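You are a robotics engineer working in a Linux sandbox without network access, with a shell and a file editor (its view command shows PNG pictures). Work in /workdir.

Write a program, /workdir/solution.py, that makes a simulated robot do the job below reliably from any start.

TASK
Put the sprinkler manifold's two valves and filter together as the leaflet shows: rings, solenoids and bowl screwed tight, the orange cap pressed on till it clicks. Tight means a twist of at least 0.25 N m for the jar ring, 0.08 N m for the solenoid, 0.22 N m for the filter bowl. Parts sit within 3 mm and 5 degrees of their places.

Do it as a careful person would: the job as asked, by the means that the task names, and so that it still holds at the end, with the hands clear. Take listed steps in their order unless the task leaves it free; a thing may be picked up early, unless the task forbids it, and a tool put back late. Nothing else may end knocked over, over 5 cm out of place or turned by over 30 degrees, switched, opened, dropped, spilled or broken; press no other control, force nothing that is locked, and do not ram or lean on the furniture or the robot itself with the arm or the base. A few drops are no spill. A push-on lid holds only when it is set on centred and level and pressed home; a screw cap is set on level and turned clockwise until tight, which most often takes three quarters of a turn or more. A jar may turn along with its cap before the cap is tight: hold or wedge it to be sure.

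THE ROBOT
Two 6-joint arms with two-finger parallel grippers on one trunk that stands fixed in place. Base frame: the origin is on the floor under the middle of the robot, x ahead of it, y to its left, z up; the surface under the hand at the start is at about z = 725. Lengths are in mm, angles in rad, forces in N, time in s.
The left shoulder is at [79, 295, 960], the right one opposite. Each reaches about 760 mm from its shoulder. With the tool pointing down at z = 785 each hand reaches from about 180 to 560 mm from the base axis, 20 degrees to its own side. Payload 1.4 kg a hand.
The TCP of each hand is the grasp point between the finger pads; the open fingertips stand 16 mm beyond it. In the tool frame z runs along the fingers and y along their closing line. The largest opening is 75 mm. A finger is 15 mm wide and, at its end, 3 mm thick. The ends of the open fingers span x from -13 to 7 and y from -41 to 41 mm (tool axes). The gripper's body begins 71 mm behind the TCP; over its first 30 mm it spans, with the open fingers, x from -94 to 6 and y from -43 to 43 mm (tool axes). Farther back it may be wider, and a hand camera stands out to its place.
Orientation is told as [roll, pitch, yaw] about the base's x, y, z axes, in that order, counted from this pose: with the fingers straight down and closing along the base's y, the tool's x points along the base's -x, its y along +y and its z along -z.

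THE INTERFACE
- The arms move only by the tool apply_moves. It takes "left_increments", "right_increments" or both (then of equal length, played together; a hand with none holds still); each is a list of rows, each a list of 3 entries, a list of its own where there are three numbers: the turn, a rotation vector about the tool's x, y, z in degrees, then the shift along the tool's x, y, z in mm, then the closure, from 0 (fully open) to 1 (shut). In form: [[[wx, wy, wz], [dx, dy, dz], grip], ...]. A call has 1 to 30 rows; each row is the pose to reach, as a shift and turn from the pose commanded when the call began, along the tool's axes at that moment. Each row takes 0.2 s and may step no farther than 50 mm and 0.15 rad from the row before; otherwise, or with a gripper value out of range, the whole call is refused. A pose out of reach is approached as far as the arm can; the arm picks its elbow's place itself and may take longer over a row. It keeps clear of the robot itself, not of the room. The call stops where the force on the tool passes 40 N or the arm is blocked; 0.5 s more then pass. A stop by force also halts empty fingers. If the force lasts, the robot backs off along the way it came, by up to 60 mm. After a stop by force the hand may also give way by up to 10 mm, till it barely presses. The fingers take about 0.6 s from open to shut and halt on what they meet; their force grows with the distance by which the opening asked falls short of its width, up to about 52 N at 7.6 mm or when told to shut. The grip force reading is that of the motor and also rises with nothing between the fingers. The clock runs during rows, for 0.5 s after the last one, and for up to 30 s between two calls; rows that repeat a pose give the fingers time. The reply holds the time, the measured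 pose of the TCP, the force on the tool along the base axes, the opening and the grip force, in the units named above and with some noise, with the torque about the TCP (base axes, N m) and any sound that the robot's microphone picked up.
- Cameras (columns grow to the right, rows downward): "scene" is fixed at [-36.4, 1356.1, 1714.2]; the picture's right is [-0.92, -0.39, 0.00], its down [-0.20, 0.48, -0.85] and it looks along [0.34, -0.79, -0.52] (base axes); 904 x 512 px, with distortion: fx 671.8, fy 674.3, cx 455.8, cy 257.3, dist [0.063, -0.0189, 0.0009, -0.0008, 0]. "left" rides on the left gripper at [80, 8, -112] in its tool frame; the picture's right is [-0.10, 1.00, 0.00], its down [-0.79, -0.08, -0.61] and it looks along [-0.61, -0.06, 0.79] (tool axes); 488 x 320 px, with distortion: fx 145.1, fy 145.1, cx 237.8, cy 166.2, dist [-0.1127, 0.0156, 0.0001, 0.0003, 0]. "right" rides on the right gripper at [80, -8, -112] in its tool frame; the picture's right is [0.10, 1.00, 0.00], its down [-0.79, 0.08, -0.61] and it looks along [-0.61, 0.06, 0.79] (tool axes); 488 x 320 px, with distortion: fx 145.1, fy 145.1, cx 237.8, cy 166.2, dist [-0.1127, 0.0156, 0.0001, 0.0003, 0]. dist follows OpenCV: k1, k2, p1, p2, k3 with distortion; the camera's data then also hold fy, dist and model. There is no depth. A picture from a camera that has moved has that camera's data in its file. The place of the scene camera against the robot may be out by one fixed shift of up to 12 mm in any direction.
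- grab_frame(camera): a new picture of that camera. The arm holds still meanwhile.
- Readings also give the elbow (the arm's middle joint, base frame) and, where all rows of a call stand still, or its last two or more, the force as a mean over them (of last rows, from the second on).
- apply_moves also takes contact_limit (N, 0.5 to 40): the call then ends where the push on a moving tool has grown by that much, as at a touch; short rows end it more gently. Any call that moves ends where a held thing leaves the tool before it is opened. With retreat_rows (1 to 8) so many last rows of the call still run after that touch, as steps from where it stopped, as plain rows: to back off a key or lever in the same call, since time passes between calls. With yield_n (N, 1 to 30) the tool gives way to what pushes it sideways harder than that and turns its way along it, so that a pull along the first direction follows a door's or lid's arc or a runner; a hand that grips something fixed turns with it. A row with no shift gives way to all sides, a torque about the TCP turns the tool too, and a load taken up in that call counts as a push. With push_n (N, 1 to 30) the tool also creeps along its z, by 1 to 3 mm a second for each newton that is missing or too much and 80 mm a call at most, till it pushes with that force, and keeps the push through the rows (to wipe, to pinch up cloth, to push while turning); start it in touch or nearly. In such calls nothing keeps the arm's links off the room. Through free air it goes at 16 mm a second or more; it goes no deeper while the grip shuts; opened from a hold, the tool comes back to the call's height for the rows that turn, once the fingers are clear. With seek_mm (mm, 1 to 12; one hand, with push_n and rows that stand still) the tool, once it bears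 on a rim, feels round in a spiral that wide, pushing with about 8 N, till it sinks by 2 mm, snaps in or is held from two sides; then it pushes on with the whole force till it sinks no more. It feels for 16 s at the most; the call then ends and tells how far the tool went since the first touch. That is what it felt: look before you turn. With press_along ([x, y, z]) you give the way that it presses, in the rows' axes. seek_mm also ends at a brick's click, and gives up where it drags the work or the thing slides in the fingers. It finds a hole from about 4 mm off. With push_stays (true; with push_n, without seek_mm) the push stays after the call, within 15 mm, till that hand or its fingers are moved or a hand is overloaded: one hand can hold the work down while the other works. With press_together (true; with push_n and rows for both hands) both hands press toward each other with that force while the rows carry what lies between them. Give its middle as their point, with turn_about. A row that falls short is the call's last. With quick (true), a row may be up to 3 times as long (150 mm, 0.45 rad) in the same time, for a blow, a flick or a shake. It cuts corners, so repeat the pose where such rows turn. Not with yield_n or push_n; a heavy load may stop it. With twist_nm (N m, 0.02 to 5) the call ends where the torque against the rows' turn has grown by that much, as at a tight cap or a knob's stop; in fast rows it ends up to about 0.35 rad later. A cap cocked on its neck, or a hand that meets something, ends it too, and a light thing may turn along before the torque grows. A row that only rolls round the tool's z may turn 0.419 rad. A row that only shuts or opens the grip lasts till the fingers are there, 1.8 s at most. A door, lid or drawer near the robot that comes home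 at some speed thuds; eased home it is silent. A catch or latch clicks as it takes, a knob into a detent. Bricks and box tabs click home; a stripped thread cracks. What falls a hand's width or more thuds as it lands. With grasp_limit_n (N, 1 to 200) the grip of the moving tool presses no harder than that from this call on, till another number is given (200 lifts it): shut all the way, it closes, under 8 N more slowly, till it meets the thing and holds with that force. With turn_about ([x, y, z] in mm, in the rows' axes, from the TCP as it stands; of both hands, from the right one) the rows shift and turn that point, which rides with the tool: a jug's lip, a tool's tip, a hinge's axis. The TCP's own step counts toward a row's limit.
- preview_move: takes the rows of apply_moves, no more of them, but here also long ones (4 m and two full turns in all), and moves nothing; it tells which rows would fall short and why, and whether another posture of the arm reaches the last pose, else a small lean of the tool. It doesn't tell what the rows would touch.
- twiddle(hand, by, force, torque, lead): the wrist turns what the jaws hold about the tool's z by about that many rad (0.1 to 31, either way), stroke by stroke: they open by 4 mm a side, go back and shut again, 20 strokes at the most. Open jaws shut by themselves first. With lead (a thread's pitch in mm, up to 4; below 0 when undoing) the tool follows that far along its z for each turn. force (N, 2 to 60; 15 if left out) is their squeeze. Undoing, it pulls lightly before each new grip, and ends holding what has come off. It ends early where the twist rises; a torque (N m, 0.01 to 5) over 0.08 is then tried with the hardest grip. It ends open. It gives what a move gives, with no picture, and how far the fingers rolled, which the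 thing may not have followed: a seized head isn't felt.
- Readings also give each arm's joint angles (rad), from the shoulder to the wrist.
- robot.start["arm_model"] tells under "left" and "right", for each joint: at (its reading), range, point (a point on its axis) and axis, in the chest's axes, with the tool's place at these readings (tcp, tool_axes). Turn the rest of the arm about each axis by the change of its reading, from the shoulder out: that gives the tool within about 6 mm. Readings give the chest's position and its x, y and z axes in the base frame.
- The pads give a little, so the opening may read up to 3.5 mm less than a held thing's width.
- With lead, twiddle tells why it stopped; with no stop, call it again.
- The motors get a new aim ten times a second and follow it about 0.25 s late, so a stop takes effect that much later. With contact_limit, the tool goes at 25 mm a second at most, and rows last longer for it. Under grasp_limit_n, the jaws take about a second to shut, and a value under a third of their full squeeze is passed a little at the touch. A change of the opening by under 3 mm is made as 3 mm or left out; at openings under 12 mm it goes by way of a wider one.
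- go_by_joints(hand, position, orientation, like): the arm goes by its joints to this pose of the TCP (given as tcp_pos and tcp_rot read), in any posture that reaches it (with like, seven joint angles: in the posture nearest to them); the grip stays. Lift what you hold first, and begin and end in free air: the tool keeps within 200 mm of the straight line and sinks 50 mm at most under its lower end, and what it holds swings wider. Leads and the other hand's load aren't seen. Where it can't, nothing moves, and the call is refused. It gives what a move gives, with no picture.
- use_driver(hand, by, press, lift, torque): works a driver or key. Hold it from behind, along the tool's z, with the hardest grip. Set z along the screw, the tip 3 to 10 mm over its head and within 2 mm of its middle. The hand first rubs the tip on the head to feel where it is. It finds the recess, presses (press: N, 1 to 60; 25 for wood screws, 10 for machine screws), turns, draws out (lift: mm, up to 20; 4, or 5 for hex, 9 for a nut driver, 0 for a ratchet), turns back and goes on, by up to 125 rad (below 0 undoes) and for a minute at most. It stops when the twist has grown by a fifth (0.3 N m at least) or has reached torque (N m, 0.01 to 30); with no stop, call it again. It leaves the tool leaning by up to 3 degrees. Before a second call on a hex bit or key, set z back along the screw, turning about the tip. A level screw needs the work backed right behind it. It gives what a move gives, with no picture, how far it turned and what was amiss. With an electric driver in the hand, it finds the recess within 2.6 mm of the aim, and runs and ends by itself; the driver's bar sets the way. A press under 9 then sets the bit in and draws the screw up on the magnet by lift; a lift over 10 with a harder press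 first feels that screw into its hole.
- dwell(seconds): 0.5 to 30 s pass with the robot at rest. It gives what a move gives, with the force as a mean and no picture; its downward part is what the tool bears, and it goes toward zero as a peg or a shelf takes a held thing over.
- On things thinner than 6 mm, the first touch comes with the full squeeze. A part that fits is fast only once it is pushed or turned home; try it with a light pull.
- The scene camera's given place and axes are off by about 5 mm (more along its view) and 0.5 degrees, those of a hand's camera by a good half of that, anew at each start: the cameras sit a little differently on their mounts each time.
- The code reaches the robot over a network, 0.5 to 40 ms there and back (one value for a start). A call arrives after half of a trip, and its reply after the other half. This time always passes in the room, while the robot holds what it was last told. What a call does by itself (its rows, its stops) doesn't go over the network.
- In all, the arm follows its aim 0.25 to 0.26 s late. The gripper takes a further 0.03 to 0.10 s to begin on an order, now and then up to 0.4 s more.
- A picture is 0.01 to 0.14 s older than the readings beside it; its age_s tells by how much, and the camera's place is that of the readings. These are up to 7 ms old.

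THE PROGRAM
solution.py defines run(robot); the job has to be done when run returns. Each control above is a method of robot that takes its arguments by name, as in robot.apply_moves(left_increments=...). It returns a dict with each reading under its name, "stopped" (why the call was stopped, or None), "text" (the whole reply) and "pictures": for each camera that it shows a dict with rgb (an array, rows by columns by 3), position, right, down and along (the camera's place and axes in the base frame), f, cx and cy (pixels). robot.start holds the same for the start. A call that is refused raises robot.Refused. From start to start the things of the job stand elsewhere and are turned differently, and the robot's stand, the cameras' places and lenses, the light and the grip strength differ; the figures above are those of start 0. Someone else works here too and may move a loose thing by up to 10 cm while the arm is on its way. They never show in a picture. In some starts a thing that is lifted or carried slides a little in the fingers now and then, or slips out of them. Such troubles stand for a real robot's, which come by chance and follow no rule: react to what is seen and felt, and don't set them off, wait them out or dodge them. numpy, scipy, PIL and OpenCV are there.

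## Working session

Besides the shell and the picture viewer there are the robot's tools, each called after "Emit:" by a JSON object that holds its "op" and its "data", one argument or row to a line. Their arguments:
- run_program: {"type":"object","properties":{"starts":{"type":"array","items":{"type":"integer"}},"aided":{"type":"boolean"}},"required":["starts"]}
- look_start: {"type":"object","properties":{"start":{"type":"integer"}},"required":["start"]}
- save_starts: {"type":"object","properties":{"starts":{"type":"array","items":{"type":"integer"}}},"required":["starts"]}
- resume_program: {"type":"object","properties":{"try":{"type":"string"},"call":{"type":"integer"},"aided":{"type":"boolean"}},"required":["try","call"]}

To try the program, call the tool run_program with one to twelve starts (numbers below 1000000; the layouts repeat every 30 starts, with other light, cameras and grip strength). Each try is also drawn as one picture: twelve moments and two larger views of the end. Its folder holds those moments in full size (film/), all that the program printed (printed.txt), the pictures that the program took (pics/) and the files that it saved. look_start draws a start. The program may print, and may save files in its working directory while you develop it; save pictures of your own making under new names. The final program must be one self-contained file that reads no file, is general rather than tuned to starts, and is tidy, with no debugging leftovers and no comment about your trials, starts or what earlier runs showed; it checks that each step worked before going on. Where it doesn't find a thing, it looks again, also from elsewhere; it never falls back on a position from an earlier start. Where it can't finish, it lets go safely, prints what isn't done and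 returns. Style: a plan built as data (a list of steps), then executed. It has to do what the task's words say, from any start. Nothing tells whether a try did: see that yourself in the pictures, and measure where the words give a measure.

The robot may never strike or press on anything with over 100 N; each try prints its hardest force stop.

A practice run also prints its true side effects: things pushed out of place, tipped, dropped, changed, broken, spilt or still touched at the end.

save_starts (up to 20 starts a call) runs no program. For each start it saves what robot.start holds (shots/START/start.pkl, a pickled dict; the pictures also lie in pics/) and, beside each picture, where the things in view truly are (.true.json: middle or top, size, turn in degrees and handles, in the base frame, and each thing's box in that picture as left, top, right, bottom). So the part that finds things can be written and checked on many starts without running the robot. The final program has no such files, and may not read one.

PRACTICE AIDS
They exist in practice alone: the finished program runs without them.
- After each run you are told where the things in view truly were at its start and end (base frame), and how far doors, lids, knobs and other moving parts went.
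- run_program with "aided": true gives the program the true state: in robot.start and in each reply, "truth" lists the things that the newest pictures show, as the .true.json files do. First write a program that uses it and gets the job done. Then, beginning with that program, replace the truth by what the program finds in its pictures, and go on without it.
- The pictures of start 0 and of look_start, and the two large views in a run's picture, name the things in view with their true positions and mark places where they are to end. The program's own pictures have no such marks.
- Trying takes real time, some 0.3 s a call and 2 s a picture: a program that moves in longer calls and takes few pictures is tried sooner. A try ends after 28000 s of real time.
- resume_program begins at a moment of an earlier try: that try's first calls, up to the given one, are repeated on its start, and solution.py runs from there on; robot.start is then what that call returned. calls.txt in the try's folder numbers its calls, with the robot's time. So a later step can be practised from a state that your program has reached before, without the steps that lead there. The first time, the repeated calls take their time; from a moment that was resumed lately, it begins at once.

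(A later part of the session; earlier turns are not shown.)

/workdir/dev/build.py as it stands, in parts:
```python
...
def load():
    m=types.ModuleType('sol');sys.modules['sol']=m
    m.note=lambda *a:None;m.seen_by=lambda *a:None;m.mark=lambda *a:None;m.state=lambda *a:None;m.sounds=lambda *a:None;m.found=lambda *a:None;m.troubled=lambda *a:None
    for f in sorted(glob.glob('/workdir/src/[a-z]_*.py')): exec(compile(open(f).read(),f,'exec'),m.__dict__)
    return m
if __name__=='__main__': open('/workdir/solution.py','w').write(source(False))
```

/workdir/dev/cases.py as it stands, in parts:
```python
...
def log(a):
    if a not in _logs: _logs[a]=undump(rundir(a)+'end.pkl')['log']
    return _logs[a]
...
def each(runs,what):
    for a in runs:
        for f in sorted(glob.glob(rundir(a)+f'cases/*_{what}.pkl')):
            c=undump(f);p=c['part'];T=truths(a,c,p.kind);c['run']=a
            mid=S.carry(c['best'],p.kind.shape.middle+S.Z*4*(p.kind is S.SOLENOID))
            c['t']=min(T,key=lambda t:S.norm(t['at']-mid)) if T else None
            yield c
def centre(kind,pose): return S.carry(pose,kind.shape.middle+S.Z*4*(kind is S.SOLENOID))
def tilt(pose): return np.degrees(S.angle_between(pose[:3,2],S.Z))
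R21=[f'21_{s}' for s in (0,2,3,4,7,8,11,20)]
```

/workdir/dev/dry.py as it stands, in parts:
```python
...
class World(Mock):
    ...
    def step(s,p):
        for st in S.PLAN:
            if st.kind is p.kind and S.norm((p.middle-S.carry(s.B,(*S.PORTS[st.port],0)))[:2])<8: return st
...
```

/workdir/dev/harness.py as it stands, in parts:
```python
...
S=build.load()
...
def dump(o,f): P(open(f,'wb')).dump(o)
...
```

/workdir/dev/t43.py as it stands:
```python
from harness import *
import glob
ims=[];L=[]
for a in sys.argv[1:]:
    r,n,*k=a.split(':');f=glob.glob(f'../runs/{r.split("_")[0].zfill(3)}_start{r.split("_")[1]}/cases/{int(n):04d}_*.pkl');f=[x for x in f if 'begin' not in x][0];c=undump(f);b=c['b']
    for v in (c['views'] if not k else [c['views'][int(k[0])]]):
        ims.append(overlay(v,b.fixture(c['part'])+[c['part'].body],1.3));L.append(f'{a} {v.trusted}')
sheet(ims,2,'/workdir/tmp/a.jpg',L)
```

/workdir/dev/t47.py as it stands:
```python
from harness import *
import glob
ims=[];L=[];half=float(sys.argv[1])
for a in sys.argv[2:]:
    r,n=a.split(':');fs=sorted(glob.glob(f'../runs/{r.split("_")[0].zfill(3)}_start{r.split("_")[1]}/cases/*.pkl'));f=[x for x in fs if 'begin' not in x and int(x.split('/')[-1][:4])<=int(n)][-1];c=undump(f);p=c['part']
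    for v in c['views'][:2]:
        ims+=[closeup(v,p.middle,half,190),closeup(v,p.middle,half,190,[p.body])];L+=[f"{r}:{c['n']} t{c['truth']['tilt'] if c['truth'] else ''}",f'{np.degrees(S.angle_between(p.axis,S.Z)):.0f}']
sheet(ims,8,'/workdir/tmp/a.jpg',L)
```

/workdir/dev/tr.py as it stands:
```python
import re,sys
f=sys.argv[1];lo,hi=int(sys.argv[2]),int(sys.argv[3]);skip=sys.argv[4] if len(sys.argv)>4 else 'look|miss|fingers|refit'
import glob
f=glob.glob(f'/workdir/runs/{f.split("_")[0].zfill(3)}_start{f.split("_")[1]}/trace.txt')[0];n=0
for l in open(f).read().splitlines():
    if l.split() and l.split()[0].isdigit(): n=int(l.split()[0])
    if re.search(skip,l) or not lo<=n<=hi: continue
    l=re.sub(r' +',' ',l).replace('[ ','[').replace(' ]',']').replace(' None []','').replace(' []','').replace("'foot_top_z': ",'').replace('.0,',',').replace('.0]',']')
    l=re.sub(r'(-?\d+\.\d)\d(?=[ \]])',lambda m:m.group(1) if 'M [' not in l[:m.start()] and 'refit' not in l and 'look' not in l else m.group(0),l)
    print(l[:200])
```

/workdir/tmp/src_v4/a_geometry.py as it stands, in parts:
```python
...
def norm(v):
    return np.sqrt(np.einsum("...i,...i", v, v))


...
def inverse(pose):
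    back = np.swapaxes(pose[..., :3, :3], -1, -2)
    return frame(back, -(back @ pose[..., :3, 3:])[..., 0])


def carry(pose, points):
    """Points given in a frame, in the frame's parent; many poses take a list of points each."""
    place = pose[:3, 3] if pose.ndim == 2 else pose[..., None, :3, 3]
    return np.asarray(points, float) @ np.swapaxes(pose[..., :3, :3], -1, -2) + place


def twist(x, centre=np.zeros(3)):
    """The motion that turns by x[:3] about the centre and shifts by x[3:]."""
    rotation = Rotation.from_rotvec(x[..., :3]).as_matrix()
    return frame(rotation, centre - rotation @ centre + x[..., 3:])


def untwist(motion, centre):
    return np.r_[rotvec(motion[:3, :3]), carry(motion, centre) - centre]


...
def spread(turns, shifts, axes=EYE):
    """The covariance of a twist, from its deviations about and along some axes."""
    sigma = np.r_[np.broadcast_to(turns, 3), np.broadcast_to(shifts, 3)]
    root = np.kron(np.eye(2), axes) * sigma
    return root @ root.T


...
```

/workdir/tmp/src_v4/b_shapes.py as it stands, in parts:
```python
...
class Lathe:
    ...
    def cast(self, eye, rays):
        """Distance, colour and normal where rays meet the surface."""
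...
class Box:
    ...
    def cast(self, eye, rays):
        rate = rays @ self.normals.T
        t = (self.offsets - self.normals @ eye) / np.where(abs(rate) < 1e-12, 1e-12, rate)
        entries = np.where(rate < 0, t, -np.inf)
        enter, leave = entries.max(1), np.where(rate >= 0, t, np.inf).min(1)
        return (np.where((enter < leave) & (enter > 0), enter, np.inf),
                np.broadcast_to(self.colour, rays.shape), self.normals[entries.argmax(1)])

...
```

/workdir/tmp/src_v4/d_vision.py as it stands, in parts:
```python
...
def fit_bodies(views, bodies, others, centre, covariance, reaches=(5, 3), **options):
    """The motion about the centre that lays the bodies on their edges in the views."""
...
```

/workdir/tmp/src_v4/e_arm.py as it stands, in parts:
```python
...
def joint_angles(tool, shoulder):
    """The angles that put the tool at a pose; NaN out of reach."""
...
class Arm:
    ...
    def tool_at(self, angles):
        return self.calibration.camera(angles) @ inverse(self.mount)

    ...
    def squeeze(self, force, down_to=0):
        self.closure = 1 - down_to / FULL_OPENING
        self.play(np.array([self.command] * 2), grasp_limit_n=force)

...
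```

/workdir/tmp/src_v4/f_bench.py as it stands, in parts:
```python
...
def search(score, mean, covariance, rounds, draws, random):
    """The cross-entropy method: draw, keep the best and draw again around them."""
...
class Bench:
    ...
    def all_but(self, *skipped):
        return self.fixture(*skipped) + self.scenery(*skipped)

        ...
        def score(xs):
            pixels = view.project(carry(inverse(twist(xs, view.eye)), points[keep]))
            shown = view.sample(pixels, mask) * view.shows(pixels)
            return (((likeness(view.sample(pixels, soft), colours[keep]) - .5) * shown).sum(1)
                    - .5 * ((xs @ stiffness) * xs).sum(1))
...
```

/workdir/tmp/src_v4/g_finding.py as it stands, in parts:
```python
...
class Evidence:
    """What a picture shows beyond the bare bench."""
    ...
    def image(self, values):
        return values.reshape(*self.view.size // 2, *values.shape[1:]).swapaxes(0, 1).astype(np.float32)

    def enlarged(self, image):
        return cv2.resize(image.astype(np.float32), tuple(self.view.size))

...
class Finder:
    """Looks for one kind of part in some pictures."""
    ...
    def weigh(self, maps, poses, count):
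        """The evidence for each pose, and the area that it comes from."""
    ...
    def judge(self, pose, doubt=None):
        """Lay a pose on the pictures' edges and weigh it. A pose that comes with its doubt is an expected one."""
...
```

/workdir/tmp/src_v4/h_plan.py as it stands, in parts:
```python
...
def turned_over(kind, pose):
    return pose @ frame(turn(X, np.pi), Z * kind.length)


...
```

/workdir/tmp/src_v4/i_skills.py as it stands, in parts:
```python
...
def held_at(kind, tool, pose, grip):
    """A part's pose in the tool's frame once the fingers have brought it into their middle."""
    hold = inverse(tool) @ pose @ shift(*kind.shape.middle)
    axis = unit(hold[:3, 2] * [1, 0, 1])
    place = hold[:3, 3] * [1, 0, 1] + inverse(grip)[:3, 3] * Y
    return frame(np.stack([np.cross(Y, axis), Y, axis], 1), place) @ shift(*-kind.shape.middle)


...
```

```bash
cd /workdir/dev; cat > t49.py <<'E'
"""hold benchmark: cases with the hold as gripped"""
from cases import *
import pickle
from scipy.spatial.transform import Rotation
def holds(runs):
    for a in runs:
        reach={c['n']:c for c in each([a],'reach')}
        for c in each([a],'hold'):
            b,p=c['b'],c['part'];arm=[x for x in b.arms if x.part is p][0]
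            r=reach[max(n for n in reach if n<c['n'])];ra=r['b'].arms[b.arms.index(arm)]
            l=[l for l in log(a) if l['n']>r['n'] and 'grasp_limit_n' in l['args']][0];ra.reply=l
            tool=ra.tool_at(S.joint_angles(ra.reading,ra.shoulder))
            pose=r['part'].pose.copy();pose[:3,3]=(pose[:3,3]+r['best'][:3,3])/2 if pose[:3,2]@r['best'][:3,2]>.9 else pose[:3,3]
            for P in [pose]+[S.turned_over(p.kind,pose)]*p.kind.reversible:
                h=S.held_at(p.kind,tool,P,S.inverse(P)@tool)
                h[1,3]=arm.hold[1,3] if p.kind.soft else 0
                if h[:3,2]@arm.hold[:3,2]>0: c['taken']=h
            c['arm']=arm
            if c['t'] and 'taken' in c: yield c
def err(c,pose): return S.norm(S.centre(c['part'].kind,pose)-c['t']['at']+.7*S.Z) if 0 else S.norm(centre(c['part'].kind,pose)-c['t']['at']+.7*S.Z),abs(tilt(pose)-c['t']['tilt'])
if __name__=='__main__':
    for c in holds(R21):
        e=err(c,c['arm'].pose@c['taken']);f=err(c,c['best'])
        if max(e[0],f[0])>3.2 or max(e[1],f[1])>6: print(c['run'],c['n'],c['part'].kind.name[:7],'gripped %.0f %.0f'%e,'est %.0f %.0f'%f,end=' | ')
E
python t49.py | fold -w 220
```

```text
21_0 120 spring gripped 1 0 est 1 6 | 21_0 183 spring gripped 3 13 est 3 13 | 21_0 221 bonnet gripped 1 1 est 1 16 | 21_0 256 bonnet gripped 1 0 est 1 15 | 21_0 530 plunger gripped 2 8 est 1 8 | 21_0 580 plunger gripped 
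1 1 est 5 14 | 21_0 584 plunger gripped 1 6 est 5 6 | 21_0 594 plunger gripped 4 9 est 1 5 | 21_2 76 diaphra gripped 2 3 est 4 8 | 21_2 98 diaphra gripped 3 4 est 4 2 | 21_2 106 diaphra gripped 2 3 est 5 7 | 21_2 110 dia
phra gripped 3 1 est 6 3 | 21_2 118 diaphra gripped 3 2 est 6 2 | 21_2 141 diaphra gripped 6 1 est 5 1 | 21_2 145 diaphra gripped 6 0 est 5 0 | 21_2 155 diaphra gripped 6 1 est 5 1 | 21_2 176 spring gripped 5 1 est 4 1 |
 21_2 180 spring gripped 4 1 est 3 17 | 21_2 186 spring gripped 4 3 est 2 15 | 21_2 220 spring gripped 2 0 est 2 15 | 21_4 117 spring gripped 1 1 est 4 9 | 21_4 122 spring gripped 1 1 est 5 11 | 21_4 130 spring gripped 3
 18 est 3 7 | 21_4 138 spring gripped 4 6 est 1 6 | 21_4 163 spring gripped 2 1 est 2 14 | 21_4 182 spring gripped 2 1 est 4 9 | 21_4 192 spring gripped 4 2 est 4 4 | 21_4 202 spring gripped 4 3 est 3 6 | 21_4 212 spring
 gripped 5 3 est 4 1 | 21_4 216 spring gripped 5 2 est 4 19 | 21_7 90 diaphra gripped 3 1 est 1 9 | 21_7 145 spring gripped 2 0 est 4 5 | 21_7 151 spring gripped 2 1 est 4 14 | 21_7 159 spring gripped 3 5 est 5 10 | 21_7
 169 spring gripped 1 15 est 3 0 | 21_7 179 spring gripped 4 7 est 4 10 | 21_7 305 jar rin gripped 1 0 est 5 1 | 21_7 314 jar rin gripped 3 8 est 4 3 | 21_7 577 plunger gripped 2 8 est 2 8 | 21_7 833 gasket gripped 6 0 e
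st 4 0 | 21_7 837 gasket gripped 5 0 est 3 0 | 21_7 844 gasket gripped 5 0 est 4 0 | 21_7 847 gasket gripped 5 0 est 3 1 | 21_7 949 filter  gripped 3 7 est 2 2 | 21_7 992 filter  gripped 3 1 est 2 0 | 21_7 1002 filter  g
ripped 1 7 est 1 1 | 21_7 1012 filter  gripped 3 12 est 1 0 | 21_7 1022 filter  gripped 5 33 est 2 0 | 21_8 71 diaphra gripped 1 4 est 1 8 | 21_8 126 spring gripped 2 0 est 6 8 | 21_8 132 spring gripped 2 0 est 6 10 | 21
_8 142 spring gripped 1 1 est 4 11 | 21_8 151 spring gripped 2 1 est 8 10 | 21_8 173 spring gripped 4 3 est 6 3 | 21_8 179 spring gripped 5 3 est 6 4 | 21_8 198 spring gripped 3 2 est 1 1 | 21_8 208 spring gripped 3 1 es
t 1 7 | 21_8 218 spring gripped 6 13 est 4 2 | 21_8 293 bonnet gripped 1 0 est 2 16 | 21_8 320 jar rin gripped 1 1 est 4 1 | 21_8 330 jar rin gripped 2 9 est 1 0 | 21_8 334 jar rin gripped 2 8 est 1 1 | 21_8 344 jar rin 
gripped 2 8 est 1 0 | 21_8 352 jar rin gripped 2 9 est 1 0 | 21_8 597 plunger gripped 2 9 est 2 1 | 21_8 696 plunger gripped 3 8 est 1 0 | 21_8 702 plunger gripped 2 7 est 1 18 | 21_8 711 plunger gripped 3 6 est 2 15 | 2
1_8 735 solenoi gripped 4 2 est 5 1 | 21_11 62 diaphra gripped 2 0 est 3 14 | 21_11 123 spring gripped 3 1 est 4 1 | 21_11 173 spring gripped 3 13 est 4 1 | 21_11 225 bonnet gripped 3 0 est 2 0 | 21_11 265 jar rin grippe
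d 1 0 est 4 0 | 21_11 275 jar rin gripped 1 1 est 6 11 | 21_11 285 jar rin gripped 2 11 est 1 3 | 21_11 551 plunger gripped 2 9 est 1 9 | 21_11 673 solenoi gripped 5 0 est 5 0 | 
```

```bash
cd /workdir/dev; cat > t50.py <<'E'
from t49 import *
from scipy.ndimage import gaussian_filter
rng=np.random.default_rng(0)
def evidence(v,b,p):
    e=S.Evidence(v,b,(p,))
    # unknown backdrop: picture's own statistics
    hd=cv2.erode(e.image(S.cast(v.hands,v.eye,e.rays)[0]),np.ones((3,3)))
    unk=(e.weight==0)&(hd>1e3)
    U=e.enlarged(unk)>.5
    if U.sum()>100:
        cell=np.array([.1,.02,.02]);k=np.clip(((e.seen-[2.4,-1.3,-1])/cell).astype(int),0,[39,129,99])
        H=np.zeros((40,130,100));np.add.at(H,tuple(k[U].T),1);H=gaussian_filter(H,1.5)/U.sum()/cell.prod()*15.7
        e.bare=np.where(U,H[k[...,0],k[...,1],k[...,2]]+5,e.bare).astype(np.float32);e.mirrored=e.mirrored*~U
        e.weight=np.where(unk,.7,e.weight).astype(np.float32)
    return e
def hyps(c,taken,F):
    b,p,arm,views=c['b'],c['part'],c['arm'],c['views'];tool=arm.pose;pad=S.carry(tool,8*S.Z);R=tool[:3,:3];out=[]
    G=tool@taken
    def fit(P,d,reaches):
        m,_,sh=S.fit_bodies(views,[(p.kind.shape,P)],b.all_but(p),pad,S.spread(np.array([.5,d[0],.5])*S.DEG,(d[1],.6,d[1]),R),reaches);P=m@P
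        (sc,),(ar,)=F.weigh(F.maps,P[None],192);x=S.untwist(P@S.inverse(G),pad)
        return dict(sh=sh,q=sc/(ar+.2*F.sprites.areas.mean()),sc=sc,ar=ar,e=err(c,P),swing=x[:3]@R[:,1]/S.DEG,slide=S.norm(x[3:]))
    out.append(fit(G,(.5,.5),(4,3)))
    for s in (0,-12,12): out.append(fit(S.twist(np.r_[s*S.DEG*R[:,1],0,0,0],pad)@G,(3,2),(8,4,3)))
    for sw,sl in ((3,3),(8,4),(15,5)):
        x,_=S.search(lambda xs:F.weigh(F.maps,S.twist(xs,pad)@G,120)[0],np.zeros(6),S.spread(np.array([.1,sw,.1])*S.DEG,(sl,.1,sl),R),6,96,rng)
        out.append(fit(S.twist(x,pad)@G,(3,1.5),(4,3)))
    return out
res=[]
for c in holds(R21):
    b,p=c['b'],c['part'];F=S.Finder(b,p.kind,[evidence(v,b,p) for v in c['views']],(p,))
    a=rng.uniform(0,6.28);syn=S.twist(np.r_[0,rng.normal(0,5)*S.DEG,0,5*np.cos(a),0,5*np.sin(a)],8*S.Z)@c['taken']
    res.append(dict(run=c['run'],n=c['n'],kind=p.kind.name,nv=len(c['views']),real=hyps(c,c['taken'],F),syn=hyps(c,syn,F)))
pickle.dump(res,open('../tmp/hold.pkl','wb'));print(len(res),time.process_time())
E
python t50.py; cat > t51.py <<'E'
import pickle,numpy as np,collections
res=pickle.load(open('../tmp/hold.pkl','rb'))
def ev(name,rule):
    T=collections.defaultdict(lambda:np.zeros(5,int))
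    for r in res:
        bad=lambda h:h['e'][0]>3.3 or h['e'][1]>6
        H=r['real'];h=rule(H);g=rule(r['syn'])
        T[r['kind'][:8]]+=[1,bad(H[0]),bad(h) and not bad(H[0]),bad(H[0]) and not bad(h),not bad(g)]
    print(name,' '.join(f"{k}:{v[0]} b{v[1]} F{v[2]} fix{v[3]} s{v[4]}|" for k,v in T.items()),'TOT',sum(T.values()))
def mk(score,k,c=0):
    def rule(H):
        b=max(H[1:],key=score);return b if score(b)>k*score(H[0])+c else H[0]
    return rule
ev('old',lambda H:mk(lambda h:h['sh'],1.15,.02)(H[:4]))
for k in (1.1,1.25,1.5): ev(f'w{k}',mk(lambda h:max(h['q']+.12,0)*h['sh'],k,.005))
for k in (1.1,1.25,1.5): ev(f'wp{k}',mk(lambda h:max(h['q']+.12,0)*h['sh']*np.exp(-abs(h['swing'])/60),k,.005))
for k in (.03,.06,.1): ev(f'q{k}',mk(lambda h:h['q']+.5*h['sh']-abs(h['swing'])/300,1,k))
E
python t51.py
```

```text
208 150.25605027
old diaphrag:50 b3 F5 fix0 s25| spring:50 b17 F3 fix0 s10| bonnet:27 b0 F0 fix0 s13| jar ring:28 b6 F0 fix5 s15| plunger:26 b9 F1 fix2 s7| solenoid:11 b2 F0 fix0 s8| gasket:7 b4 F0 fix0 s5| filter s:3 b1 F0 fix0 s3| filter b:6 b3 F0 fix2 s5| TOT [208  45   9   9  91]
w1.1 diaphrag:50 b3 F20 fix0 s22| spring:50 b17 F15 fix0 s4| bonnet:27 b0 F12 fix0 s8| jar ring:28 b6 F6 fix6 s17| plunger:26 b9 F9 fix2 s4| solenoid:11 b2 F0 fix1 s8| gasket:7 b4 F0 fix0 s6| filter s:3 b1 F0 fix0 s2| filter b:6 b3 F0 fix3 s6| TOT [208  45  62  12  77]
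w1.25 diaphrag:50 b3 F18 fix0 s21| spring:50 b17 F15 fix0 s4| bonnet:27 b0 F11 fix0 s8| jar ring:28 b6 F5 fix6 s17| plunger:26 b9 F7 fix1 s3| solenoid:11 b2 F0 fix0 s9| gasket:7 b4 F0 fix0 s5| filter s:3 b1 F0 fix0 s2| filter b:6 b3 F0 fix3 s5| TOT [208  45  56  10  74]
w1.5 diaphrag:50 b3 F14 fix0 s19| spring:50 b17 F13 fix0 s3| bonnet:27 b0 F9 fix0 s6| jar ring:28 b6 F1 fix5 s14| plunger:26 b9 F5 fix1 s4| solenoid:11 b2 F0 fix0 s8| gasket:7 b4 F0 fix0 s5| filter s:3 b1 F0 fix0 s2| filter b:6 b3 F0 fix3 s5| TOT [208  45  42   9  66]
wp1.1 diaphrag:50 b3 F17 fix0 s22| spring:50 b17 F12 fix0 s5| bonnet:27 b0 F9 fix0 s9| jar ring:28 b6 F5 fix6 s18| plunger:26 b9 F7 fix1 s3| solenoid:11 b2 F0 fix1 s9| gasket:7 b4 F0 fix0 s6| filter s:3 b1 F0 fix0 s2| filter b:6 b3 F0 fix3 s6| TOT [208  45  50  11  80]
wp1.25 diaphrag:50 b3 F15 fix0 s21| spring:50 b17 F12 fix0 s4| bonnet:27 b0 F9 fix0 s7| jar ring:28 b6 F2 fix5 s15| plunger:26 b9 F6 fix1 s3| solenoid:11 b2 F0 fix0 s9| gasket:7 b4 F0 fix0 s5| filter s:3 b1 F0 fix0 s2| filter b:6 b3 F0 fix3 s5| TOT [208  45  44   9  71]
wp1.5 diaphrag:50 b3 F13 fix0 s19| spring:50 b17 F12 fix0 s4| bonnet:27 b0 F9 fix0 s6| jar ring:28 b6 F0 fix4 s12| plunger:26 b9 F5 fix1 s3| solenoid:11 b2 F0 fix0 s7| gasket:7 b4 F0 fix0 s5| filter s:3 b1 F0 fix0 s2| filter b:6 b3 F0 fix3 s5| TOT [208  45  39   8  63]
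q0.03 diaphrag:50 b3 F16 fix0 s26| spring:50 b17 F18 fix0 s7| bonnet:27 b0 F9 fix0 s12| jar ring:28 b6 F5 fix6 s17| plunger:26 b9 F3 fix3 s8| solenoid:11 b2 F0 fix1 s10| gasket:7 b4 F0 fix0 s7| filter s:3 b1 F0 fix0 s2| filter b:6 b3 F1 fix3 s6| TOT [208  45  52  13  95]
q0.06 diaphrag:50 b3 F11 fix0 s24| spring:50 b17 F13 fix0 s7| bonnet:27 b0 F9 fix0 s9| jar ring:28 b6 F3 fix6 s16| plunger:26 b9 F2 fix1 s4| solenoid:11 b2 F0 fix0 s9| gasket:7 b4 F0 fix0 s6| filter s:3 b1 F0 fix0 s2| filter b:6 b3 F0 fix3 s5| TOT [208  45  38  10  82]
q0.1 diaphrag:50 b3 F5 fix0 s22| spring:50 b17 F7 fix0 s5| bonnet:27 b0 F7 fix0 s5| jar ring:28 b6 F1 fix5 s14| plunger:26 b9 F0 fix1 s4| solenoid:11 b2 F0 fix0 s6| gasket:7 b4 F0 fix0 s5| filter s:3 b1 F0 fix0 s2| filter b:6 b3 F0 fix3 s5| TOT [208  45  20   9  68]
```

```bash
cd /workdir/dev; cat > t52.py <<'E'
import pickle,numpy as np,sys
res=pickle.load(open('../tmp/hold.pkl','rb'))
for r in res:
    if r['kind'].startswith(sys.argv[1]) and r['run'] in sys.argv[2:]:
        print(r['run'],r['n'],r['nv'],' '.join(f"[sh{h['sh']*100:.0f} q{h['q']*100:.0f} e{h['e'][0]:.0f},{h['swing']:.0f}]" for h in r['real']))
E
python t52.py bonnet 21_0 21_7 21_8; python t52.py diaph 21_7 21_11;python t52.py jar 21_7; python t47.py 40 21_0:208 21_0:221 21_7:48 21_7:90
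```

```text
21_0 208 2 [sh46 q-6 e2,0] [sh47 q-5 e1,1] [sh46 q-5 e3,-6] [sh54 q-9 e3,11] [sh47 q-5 e3,-4] [sh44 q-5 e2,-2] [sh26 q6 e3,-60]
21_0 213 2 [sh39 q-3 e2,0] [sh39 q-4 e1,0] [sh38 q-3 e1,-1] [sh47 q-16 e6,5] [sh34 q-2 e17,4] [sh20 q9 e5,-51] [sh21 q6 e12,-49]
21_0 221 2 [sh43 q-7 e1,-0] [sh44 q-8 e1,-0] [sh42 q-15 e5,-11] [sh48 q-8 e1,16] [sh49 q12 e15,-4] [sh22 q6 e10,-23] [sh25 q7 e11,-49]
21_0 243 2 [sh46 q-6 e1,0] [sh46 q-7 e0,4] [sh42 q-7 e2,-1] [sh52 q-7 e3,11] [sh46 q-7 e0,4] [sh46 q-7 e1,4] [sh46 q-7 e1,4]
21_0 248 2 [sh35 q-4 e1,0] [sh35 q-5 e0,1] [sh35 q-4 e0,-0] [sh32 q-15 e5,7] [sh27 q-1 e5,-2] [sh27 q-2 e4,-2] [sh18 q2 e3,-36]
21_0 256 2 [sh40 q-13 e1,0] [sh40 q-16 e1,2] [sh34 q-9 e1,-5] [sh45 q-12 e1,15] [sh33 q-3 e5,-2] [sh46 q-8 e15,-1] [sh46 q-5 e15,-0]
21_7 199 2 [sh50 q-5 e2,0] [sh51 q-5 e1,1] [sh49 q-5 e1,-0] [sh50 q-5 e1,4] [sh51 q-5 e1,1] [sh39 q-6 e7,9] [sh39 q-6 e7,9]
21_7 204 2 [sh39 q-5 e2,0] [sh39 q-6 e2,2] [sh40 q-5 e2,-0] [sh38 q-12 e6,8] [sh41 q-5 e2,2] [sh41 q-5 e2,1] [sh24 q-0 e5,-35]
21_7 212 2 [sh49 q-6 e1,0] [sh48 q-7 e1,3] [sh48 q-6 e1,0] [sh47 q-4 e2,12] [sh41 q6 e11,3] [sh40 q6 e10,-5] [sh27 q7 e9,-37]
21_7 266 2 [sh47 q-11 e1,0] [sh47 q-11 e1,3] [sh44 q-10 e1,-1] [sh52 q-12 e2,9] [sh47 q-11 e1,0] [sh46 q-10 e2,4] [sh48 q-10 e1,3]
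21_7 272 2 [sh40 q-8 e1,-0] [sh39 q-9 e1,-2] [sh39 q-9 e1,-3] [sh34 q-8 e2,7] [sh19 q-2 e14,-1] [sh42 q-3 e16,-0] [sh42 q-2 e17,1]
21_7 280 2 [sh40 q-18 e2,0] [sh42 q-19 e2,1] [sh41 q-16 e2,-8] [sh46 q-17 e2,15] [sh48 q4 e16,3] [sh23 q2 e10,-28] [sh48 q4 e16,3]
21_8 250 2 [sh42 q-0 e1,0] [sh43 q-1 e1,1] [sh41 q-0 e1,-1] [sh39 q-8 e5,10] [sh31 q-2 e6,8] [sh42 q-1 e1,1] [sh33 q-2 e7,22]
21_8 254 2 [sh34 q7 e1,0] [sh35 q5 e1,2] [sh33 q7 e1,-1] [sh37 q-2 e5,9] [sh35 q7 e2,-2] [sh23 q5 e2,-23] [sh24 q4 e3,-20]
21_8 262 2 [sh39 q1 e0,-0] [sh39 q-3 e0,1] [sh38 q3 e0,-2] [sh41 q1 e1,9] [sh24 q10 e8,-8] [sh23 q12 e11,-25] [sh27 q11 e11,-28]
21_8 282 2 [sh44 q-5 e1,0] [sh44 q-5 e1,0] [sh42 q-5 e1,-3] [sh42 q-8 e3,11] [sh36 q-3 e10,5] [sh36 q-3 e11,5] [sh34 q-3 e11,5]
21_8 288 2 [sh36 q-7 e2,-0] [sh36 q-7 e2,-1] [sh37 q-7 e2,-3] [sh26 q-13 e2,21] [sh24 q-2 e8,-3] [sh41 q3 e17,-2] [sh23 q1 e10,-33]
21_8 293 2 [sh44 q-15 e0,0] [sh45 q-13 e1,-1] [sh42 q-12 e2,-4] [sh45 q-13 e1,14] [sh46 q5 e16,3] [sh46 q-8 e16,9] [sh45 q4 e16,6]
21_7 48 2 [sh27 q14 e2,0] [sh27 q15 e2,1] [sh25 q13 e4,-15] [sh26 q12 e2,6] [sh27 q14 e2,-3] [sh27 q14 e2,-3] [sh27 q14 e2,-3]
21_7 52 2 [sh29 q39 e2,0] [sh29 q41 e2,2] [sh24 q35 e3,-14] [sh27 q39 e2,6] [sh27 q42 e2,3] [sh27 q42 e2,4] [sh28 q42 e2,3]
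21_7 60 2 [sh36 q19 e1,-0] [sh36 q24 e1,-1] [sh33 q23 e1,-7] [sh37 q23 e1,5] [sh35 q29 e1,1] [sh32 q20 e2,-6] [sh29 q23 e2,-10]
21_7 81 2 [sh26 q1 e2,-0] [sh27 q1 e2,-3] [sh25 q8 e3,-11] [sh26 q-8 e1,7] [sh28 q1 e2,-3] [sh28 q1 e2,-3] [sh28 q0 e2,-3]
21_7 85 2 [sh26 q4 e1,-0] [sh27 q2 e1,-2] [sh28 q15 e1,-5] [sh26 q-3 e1,6] [sh27 q2 e1,-3] [sh27 q2 e0,-3] [sh27 q3 e0,-3]
21_7 90 2 [sh27 q-26 e2,0] [sh33 q-28 e1,3] [sh24 q-15 e3,-11] [sh27 q-27 e1,10] [sh0 q-5 e39,1] [sh23 q-2 e8,-30] [sh22 q-1 e8,-30]
21_11 47 2 [sh28 q10 e1,0] [sh29 q10 e1,3] [sh26 q10 e4,-12] [sh25 q11 e1,7] [sh28 q13 e1,4] [sh29 q12 e0,4] [sh29 q10 e1,5]
21_11 53 2 [sh28 q28 e1,0] [sh28 q30 e1,2] [sh26 q26 e3,-14] [sh25 q30 e1,9] [sh28 q29 e1,5] [sh28 q30 e1,5] [sh27 q27 e2,-7]
21_11 62 2 [sh26 q25 e2,0] [sh26 q24 e2,1] [sh19 q22 e7,-14] [sh32 q26 e3,14] [sh22 q21 e4,-6] [sh31 q22 e5,16] [sh24 q20 e4,-7]
21_11 86 2 [sh37 q-10 e1,0] [sh37 q-9 e1,1] [sh29 q-15 e0,-3] [sh37 q-9 e2,3] [sh37 q-10 e1,1] [sh37 q-10 e1,1] [sh37 q-10 e1,1]
21_11 90 2 [sh39 q-6 e1,0] [sh37 q-5 e0,1] [sh32 q-11 e0,-4] [sh36 q-5 e1,3] [sh36 q-5 e0,2] [sh36 q-5 e0,2] [sh36 q-5 e0,2]
21_11 97 2 [sh28 q-38 e1,0] [sh34 q-35 e3,2] [sh27 q-28 e2,-14] [sh19 q-30 e3,13] [sh3 q-12 e15,-2] [sh19 q-5 e11,-37] [sh19 q-0 e11,-45]
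21_7 300 2 [sh39 q24 e1,0] [sh39 q23 e2,1] [sh32 q12 e2,-9] [sh39 q24 e2,1] [sh39 q24 e2,0] [sh39 q23 e2,0] [sh39 q23 e2,0]
21_7 305 2 [sh27 q44 e3,-1] [sh30 q34 e1,-4] [sh30 q31 e1,-8] [sh28 q46 e5,11] [sh30 q34 e2,-4] [sh33 q46 e5,11] [sh34 q46 e5,11]
21_7 314 2 [sh34 q49 e2,0] [sh37 q49 e1,5] [sh31 q35 e3,-6] [sh40 q57 e2,8] [sh39 q57 e2,8] [sh39 q57 e2,8] [sh40 q57 e2,8]
21_7 418 2 [sh41 q31 e1,1] [sh41 q31 e1,2] [sh26 q7 e5,-12] [sh42 q31 e1,2] [sh41 q31 e1,2] [sh41 q31 e1,2] [sh49 q30 e3,5]
21_7 422 2 [sh28 q42 e1,1] [sh27 q33 e1,-3] [sh26 q27 e2,-8] [sh28 q42 e1,2] [sh25 q49 e3,9] [sh27 q48 e3,11] [sh25 q44 e2,9]
21_7 430 2 [sh38 q58 e1,-0] [sh38 q58 e1,-0] [sh37 q41 e4,-12] [sh38 q58 e1,0] [sh34 q61 e3,7] [sh34 q61 e3,7] [sh34 q61 e3,7]
```

View /workdir/tmp/a.jpg

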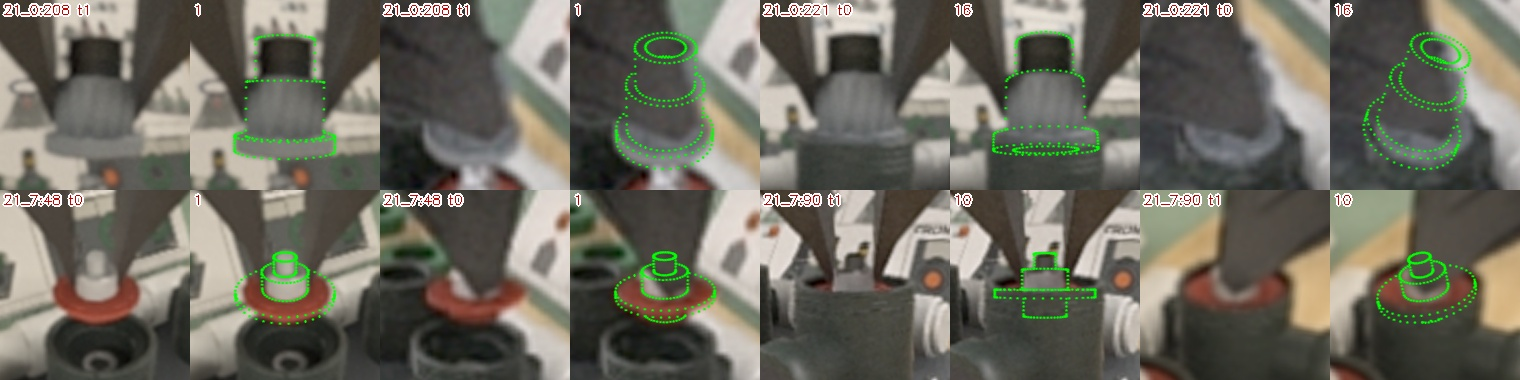

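```bash
cd /workdir/dev; python tr.py 21_2 220 330 'fingers|refit|look|miss|guide|hold|held' | cut -c1-140 | tail -22;  python tr.py 21_3 60 130 'fingers|refit|miss|guide|hold|held' | cut -c1-140 | head -24; python t47.py 40 21_7:189 21_7:217 21_7:256 21_2:231 21_2:262 21_2:266 21_0:199 21_11:186
```

```text
252 seated [1.2 1.0 45.4 -0.8 0.0] lag [-0.2 -0.2 -2.2]
257 examine bonnet (41,0,69.4) t0 q0.2 sh0.5 e1.1 TRUE t0 err(-5.7,-2.9,-0.6)
257 STEP bonnet middle valve [0.7 0.4 46.3] 0
257 BEGIN 5 bonnet right valve t 0
262 examine bonnet (-177,275,11.3) t0 q0.6 sh0.4 e1 TRUE t0 err(-5.1,-2.2,0.3)
262 STEP bonnet right valve [421.2 0. -11.6] 0
262 plan bonnet [('right', 50, 15.8, [-0, 0, 1, 589, -195.2, 783.3])]
266 reach bonnet (-176,276,11.4) t0 q-0.9 sh0.0 e1 rival0.0 d1.6 TRUE t0 err(83.8,4.6,0.4)
266 TROUBLE bonnet Trouble('the bonnet has moved') reach_for<take<bring
271 examine bonnet (-176,274,11.3) t0 q-0.9 sh0.0 e1 TRUE t0 err(84.1,2.3,0.3)
271 stock bonnet (-266,272,11.1) t0 q0.1 sh0.3 e1 TRUE t0 err(-5.7,-3.9,0.1)
275 examine bonnet (-264,272,11.6) t0 q0.0 sh0.2 e1 TRUE t0 err(-3.7,-3.9,0.6)
304 stock jar ring (88,196,9.0) t0 q0.6 sh0.4 e1 TRUE t0 err(-4.7,-2.3,-0.0)
304 stock jar ring (140,279,9.5) t1 q0.7 sh0.5 e0.8 TRUE t0 err(-5.3,-2.1,0.5)
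304 stock orange cap (-159,-129,-4.5) t0 q0.6 sh0.4 e1 TRUE t0 err(-5.5,-1.9,0.5)
304 stock gasket (-8,-212,10.1) t2 q0.3 sh0.4 e0.8 TRUE t0 err(-6,-2.5,0.1)
304 stock filter bowl (88,-240,45.0) t0 q0.5 sh0.5 e1 TRUE t0 err(-5.7,-2.3,-0.0)
304 stock solenoid (-134,-22,13.2) t90 q0.4 sh0.4 e0.8 TRUE t90 err(-7.3,-5.8,0.2)
304 stock solenoid (-210,-191,1.4) t88 q0.4 sh0.4 e1 TRUE t90 err(-7.8,0.9,0.4)
304 stock filter screen (133,-305,35.9) t1 q0.5 sh0.4 e0.8 TRUE t0 err(-5.9,-2.4,0.9)
304 stock plunger (-160,36,3.3) t2 q0.4 sh0.6 e1 TRUE t0 err(-5.1,-2.1,0.3)
304 stock plunger (-119,-61,14.9) t0 q0.5 sh0.5 e1 TRUE t0 err(-6,-2.3,-0.1)
62 look left share 0.41 fits 1 step [0.06 -0.11 -0.23 -0.62 -1.69 -1.39] man [-0.23 0.63 -0.99]
63 look right share 0.55 fits 1 step [0. 0.08 0.03 0.34 -0.17 -0.14] man [-0.09 0.81 -0.26]
63 examine diaphragm (40,-1,48.2) t1 q0.1 sh0.6 e1.1 TRUE t0 err(-0.8,-0.3,-0.8)
63 STEP diaphragm middle valve [1.1 0.6 35.1] 0
63 BEGIN 1 diaphragm right valve t 0
66 look left share 0.57 fits 1 step [-0.04 0.41 -0.27 -0.91 -0.44 0.23] man [-0.08 0.76 -0.37]
68 look left share 0.6 fits 1 step [0.1 0.52 0.16 -1.54 0.37 0.05] man [-0.05 0.73 -0.42]
68 examine diaphragm (-161,269,1.5) t0 q0.7 sh0.4 e1 TRUE t0 err(-0.2,0,0.5)
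68 STEP diaphragm right valve [408.8 0. -11.4] 0
68 plan diaphragm [('right', 50, 17.2, [-0, 0, 1, 572.7, -142.5, 772.3])]
72 look right share 0.47 fits 1 step [0.17 -0.4 0.23 3.24 0.47 -0.29] man [-0.04 0.68 -0.45]
72 reach diaphragm (-159,263,1.2) t0 q0.5 sh0.4 e1 rival1.4 d6.0 TRUE t0 err(1.7,-5.6,0.2)
72 TROUBLE diaphragm Trouble('the diaphragm has moved') reach_for<take<bring
75 look left share 0.59 fits 1 step [0.05 0.34 0.26 -0.84 1.14 0.54] man [0.62 1.48 -0.8]
77 look left share 0.57 fits 1 step [-0.11 0.34 -0.23 -0.59 0.09 -0.52] man [0.16 0.55 -0.61]
77 examine diaphragm (-162,269,2.3) t0 q0.7 sh0.4 e1 TRUE t0 err(-0.7,0.2,1.3)
77 STEP diaphragm right valve [409.3 0. -10.7] 0
77 plan diaphragm [('right', 50, 17.2, [-0, 0, 1, 572.8, -142.5, 772.3])]
81 look right share 0.47 fits 1 step [0.31 -0.21 0.1 1.79 -0.1 0.97] man [0.02 -0.25 -0.26]
81 reach diaphragm (-157,266,-0.0) t3 q0.6 sh0.4 e0.8 rival1.5 d6.4 TRUE t0 err(4.3,-2.8,-1.0)
81 TROUBLE diaphragm Trouble('the diaphragm has moved') reach_for<take<bring
84 look left share 0.6 fits 1 step [0.04 0.29 0.1 -1.41 -0.82 0.42] man [0.69 1.3 -0.77]
86 look left share 0.58 fits 1 step [-0.05 0.16 0.06 -0.27 1.5 -0.92] man [0.12 0.73 -0.63]
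86 examine diaphragm (-161,269,1.9) t0 q0.7 sh0.4 e1 TRUE t0 err(-0.5,0.1,0.9)
```

View /workdir/tmp/a.jpg

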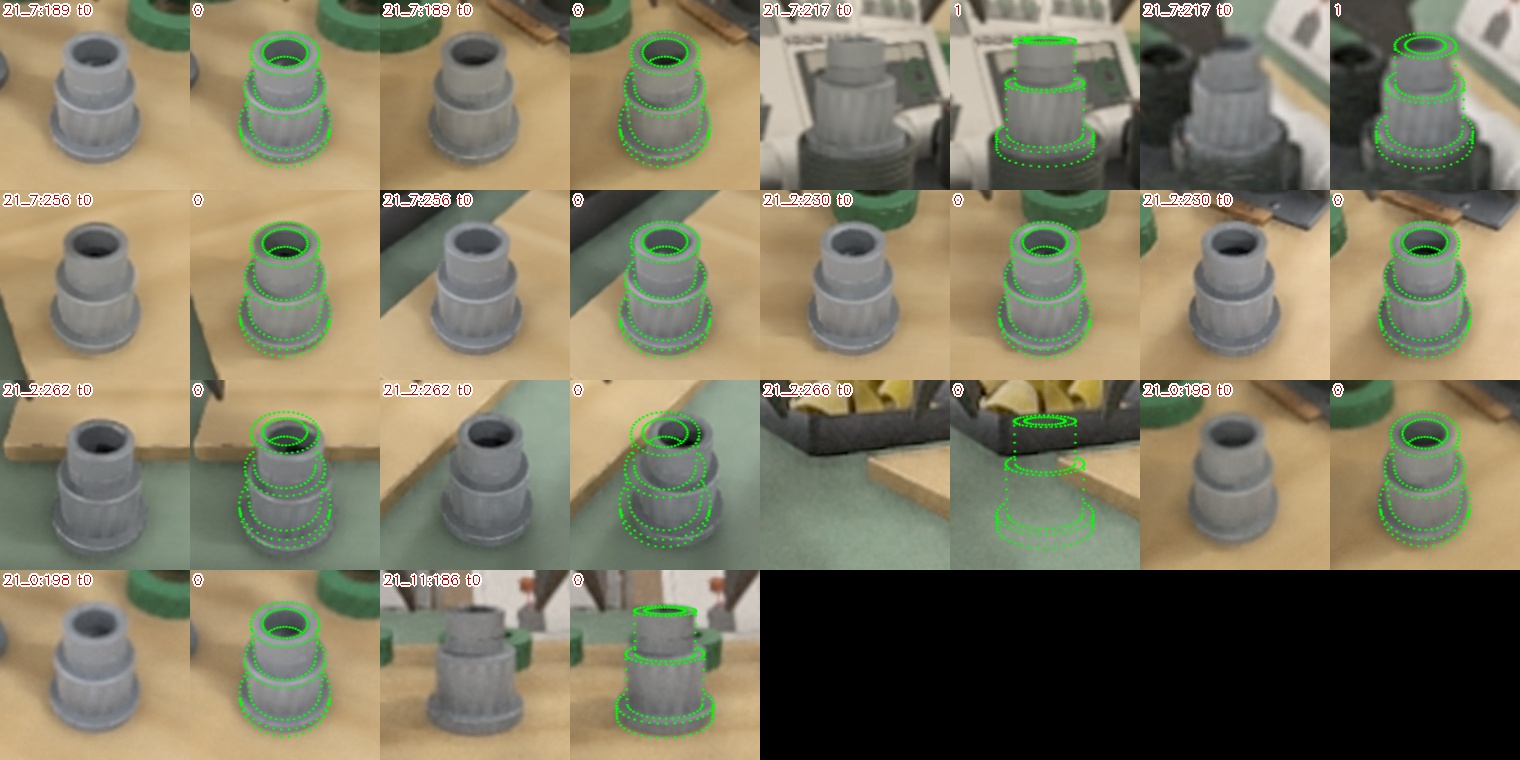

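```bash
cd /workdir/dev; python t43.py 21_2:275 21_3:72 21_3:81 21_20:72 21_20:81 2>&1 | tail -2; ls ../runs/021_start20/cases | head -20 | tr '\n' ' '
```

```text
                                                                                                                             ~~~~~~~~~~~~~~~~~~~~~~~~~~~~~~~~~~^^^
IndexError: list index out of range
0032_begin.pkl 0037_examine.pkl 0040_reach.pkl 0048_hold.pkl 0053_hold.pkl 0061_hold.pkl 0066_begin.pkl 0066_examine.pkl 0071_examine.pkl 0075_reach.pkl 0080_examine.pkl 0084_reach.pkl 0089_examine.pkl 0093_reach.pkl 0098_examine.pkl 0102_reach.pkl 0107_examine.pkl 0111_reach.pkl 0116_examine.pkl 0120_reach.pkl 
```

```bash
cd /workdir/dev; python t43.py 21_2:275 21_3:72 21_3:81 21_20:75 21_20:84 2>&1 | tail -2
```

```text
(no output)
```

View /workdir/tmp/a.jpg

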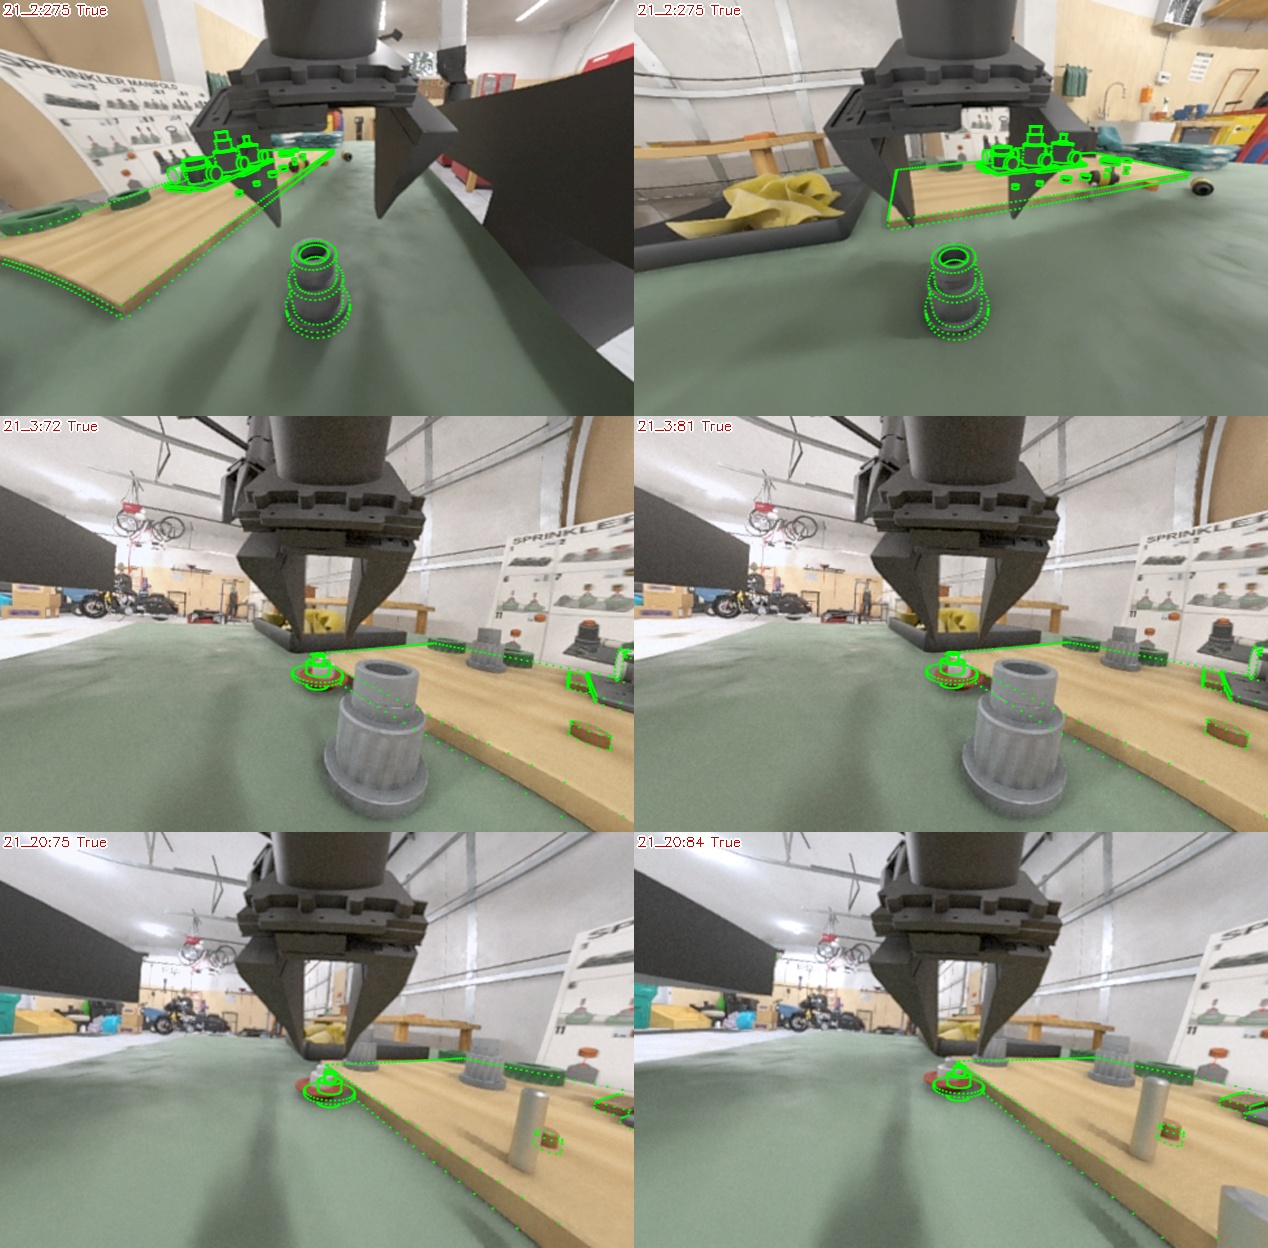

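```bash
cd /workdir/dev; cat > t53.py <<'E'
"""expected pose at the port: present against absent"""
from cases import *
import collections
T=collections.defaultdict(list)
def test(c,step,views,skip,tag):
    b=c['b'];F=S.Finder(b,step.kind,[S.Evidence(v,b,skip) for v in views],skip)
    f=max([F.judge(step.pose(b,h),S.spread(1*S.DEG,(.8,.8,1.5))) for h in np.arange(step.home or step.rest,step.rest+4,3)],key=lambda f:f.worth)
    T[step.kind.name,tag].append(f'{f.quality*100:.0f}/{f.share*100:.0f}')
for c in each(sys.argv[1:] or R21,'examine'):
    b,p,t=c['b'],c['part'],c['t'];step=S.PLAN[c['step']]
    if not t or step.kind is not p.kind: continue
    L=S.carry(S.inverse(step.pose(b,0)),t['at'])
    if S.norm(L[:2])<3.5 and t['tilt']<5 and L[2]<step.rest+p.kind.length/2+7 and S.norm(p.middle-t['at'])<60:
        test(c,step,c['views'],(p,),'present')
        nxt=[s for s in S.PLAN[c['step']+1:] if s.port==step.port]
        if nxt and (not step.fasten or L[2]<step.home+p.kind.length/2+6):
            p.pose,p.port=step.pose(b,step.home or step.rest),step.port
            test(c,nxt[0],c['views'],(),'absent')
for k in sorted(T): print(*k,' '.join(T[k]))
E
python t53.py
```

```text
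bonnet absent -40/11 -47/13 -43/14 -60/16 -39/16 -40/11 -27/17 -38/15 -44/14 -27/30 -41/18 -57/12 -38/14 -64/13 -53/12
bonnet present 24/50 20/45 27/55 22/49 19/50 21/48 21/48 27/54 21/54
diaphragm present 37/51 27/44 18/61 38/50 48/53 42/52 29/55 10/54 24/49 43/55 4/51 7/51
filter screen absent -57/4
gasket present 58/42 56/35
jar ring absent -65/5 -64/5 -62/7 -67/4 -63/5 -68/4 -62/6 -69/7 -63/5
jar ring present 58/38 71/51 54/39 74/48 58/40 76/48 52/46 71/47 58/40 70/51 52/45 72/45 58/45 77/53 54/49 72/52
plunger absent -14/36 -23/43 -17/48 -27/29 -10/34 -17/39 -14/35 -22/18
plunger present -3/64 -4/73 8/58 3/68 -3/65 -13/63 -3/70 -8/65 -2/72 -9/63 -10/67 -10/64 -4/63 -6/69 -10/65 12/64 12/65 7/52 19/60 8/64 -3/60 -4/64 4/65 12/60 2/75 0/71
solenoid absent -25/8 -20/12 -36/10 -16/11 -38/12 -29/13 -32/11 -32/11 -36/11 -28/11 -35/11 -33/10 -38/11 -32/11 -36/11 -25/8 -48/11 -15/14 -45/9 -29/12 -38/13 -17/11 -20/9 -37/10 -29/16 -36/12
solenoid present -3/51 43/58 -14/62 44/48 39/49 1/52 45/61
spring absent -9/25 -4/35 -3/52 -9/21 -12/28 -10/32 -11/38 -10/49 -10/37 -14/30 -22/46 -1/54
spring present 1/35 2/51 -15/35 -2/52 6/46 17/49 -3/44 -6/45 -3/40 1/55 1/61 -2/57 1/37 -7/63 6/49
```

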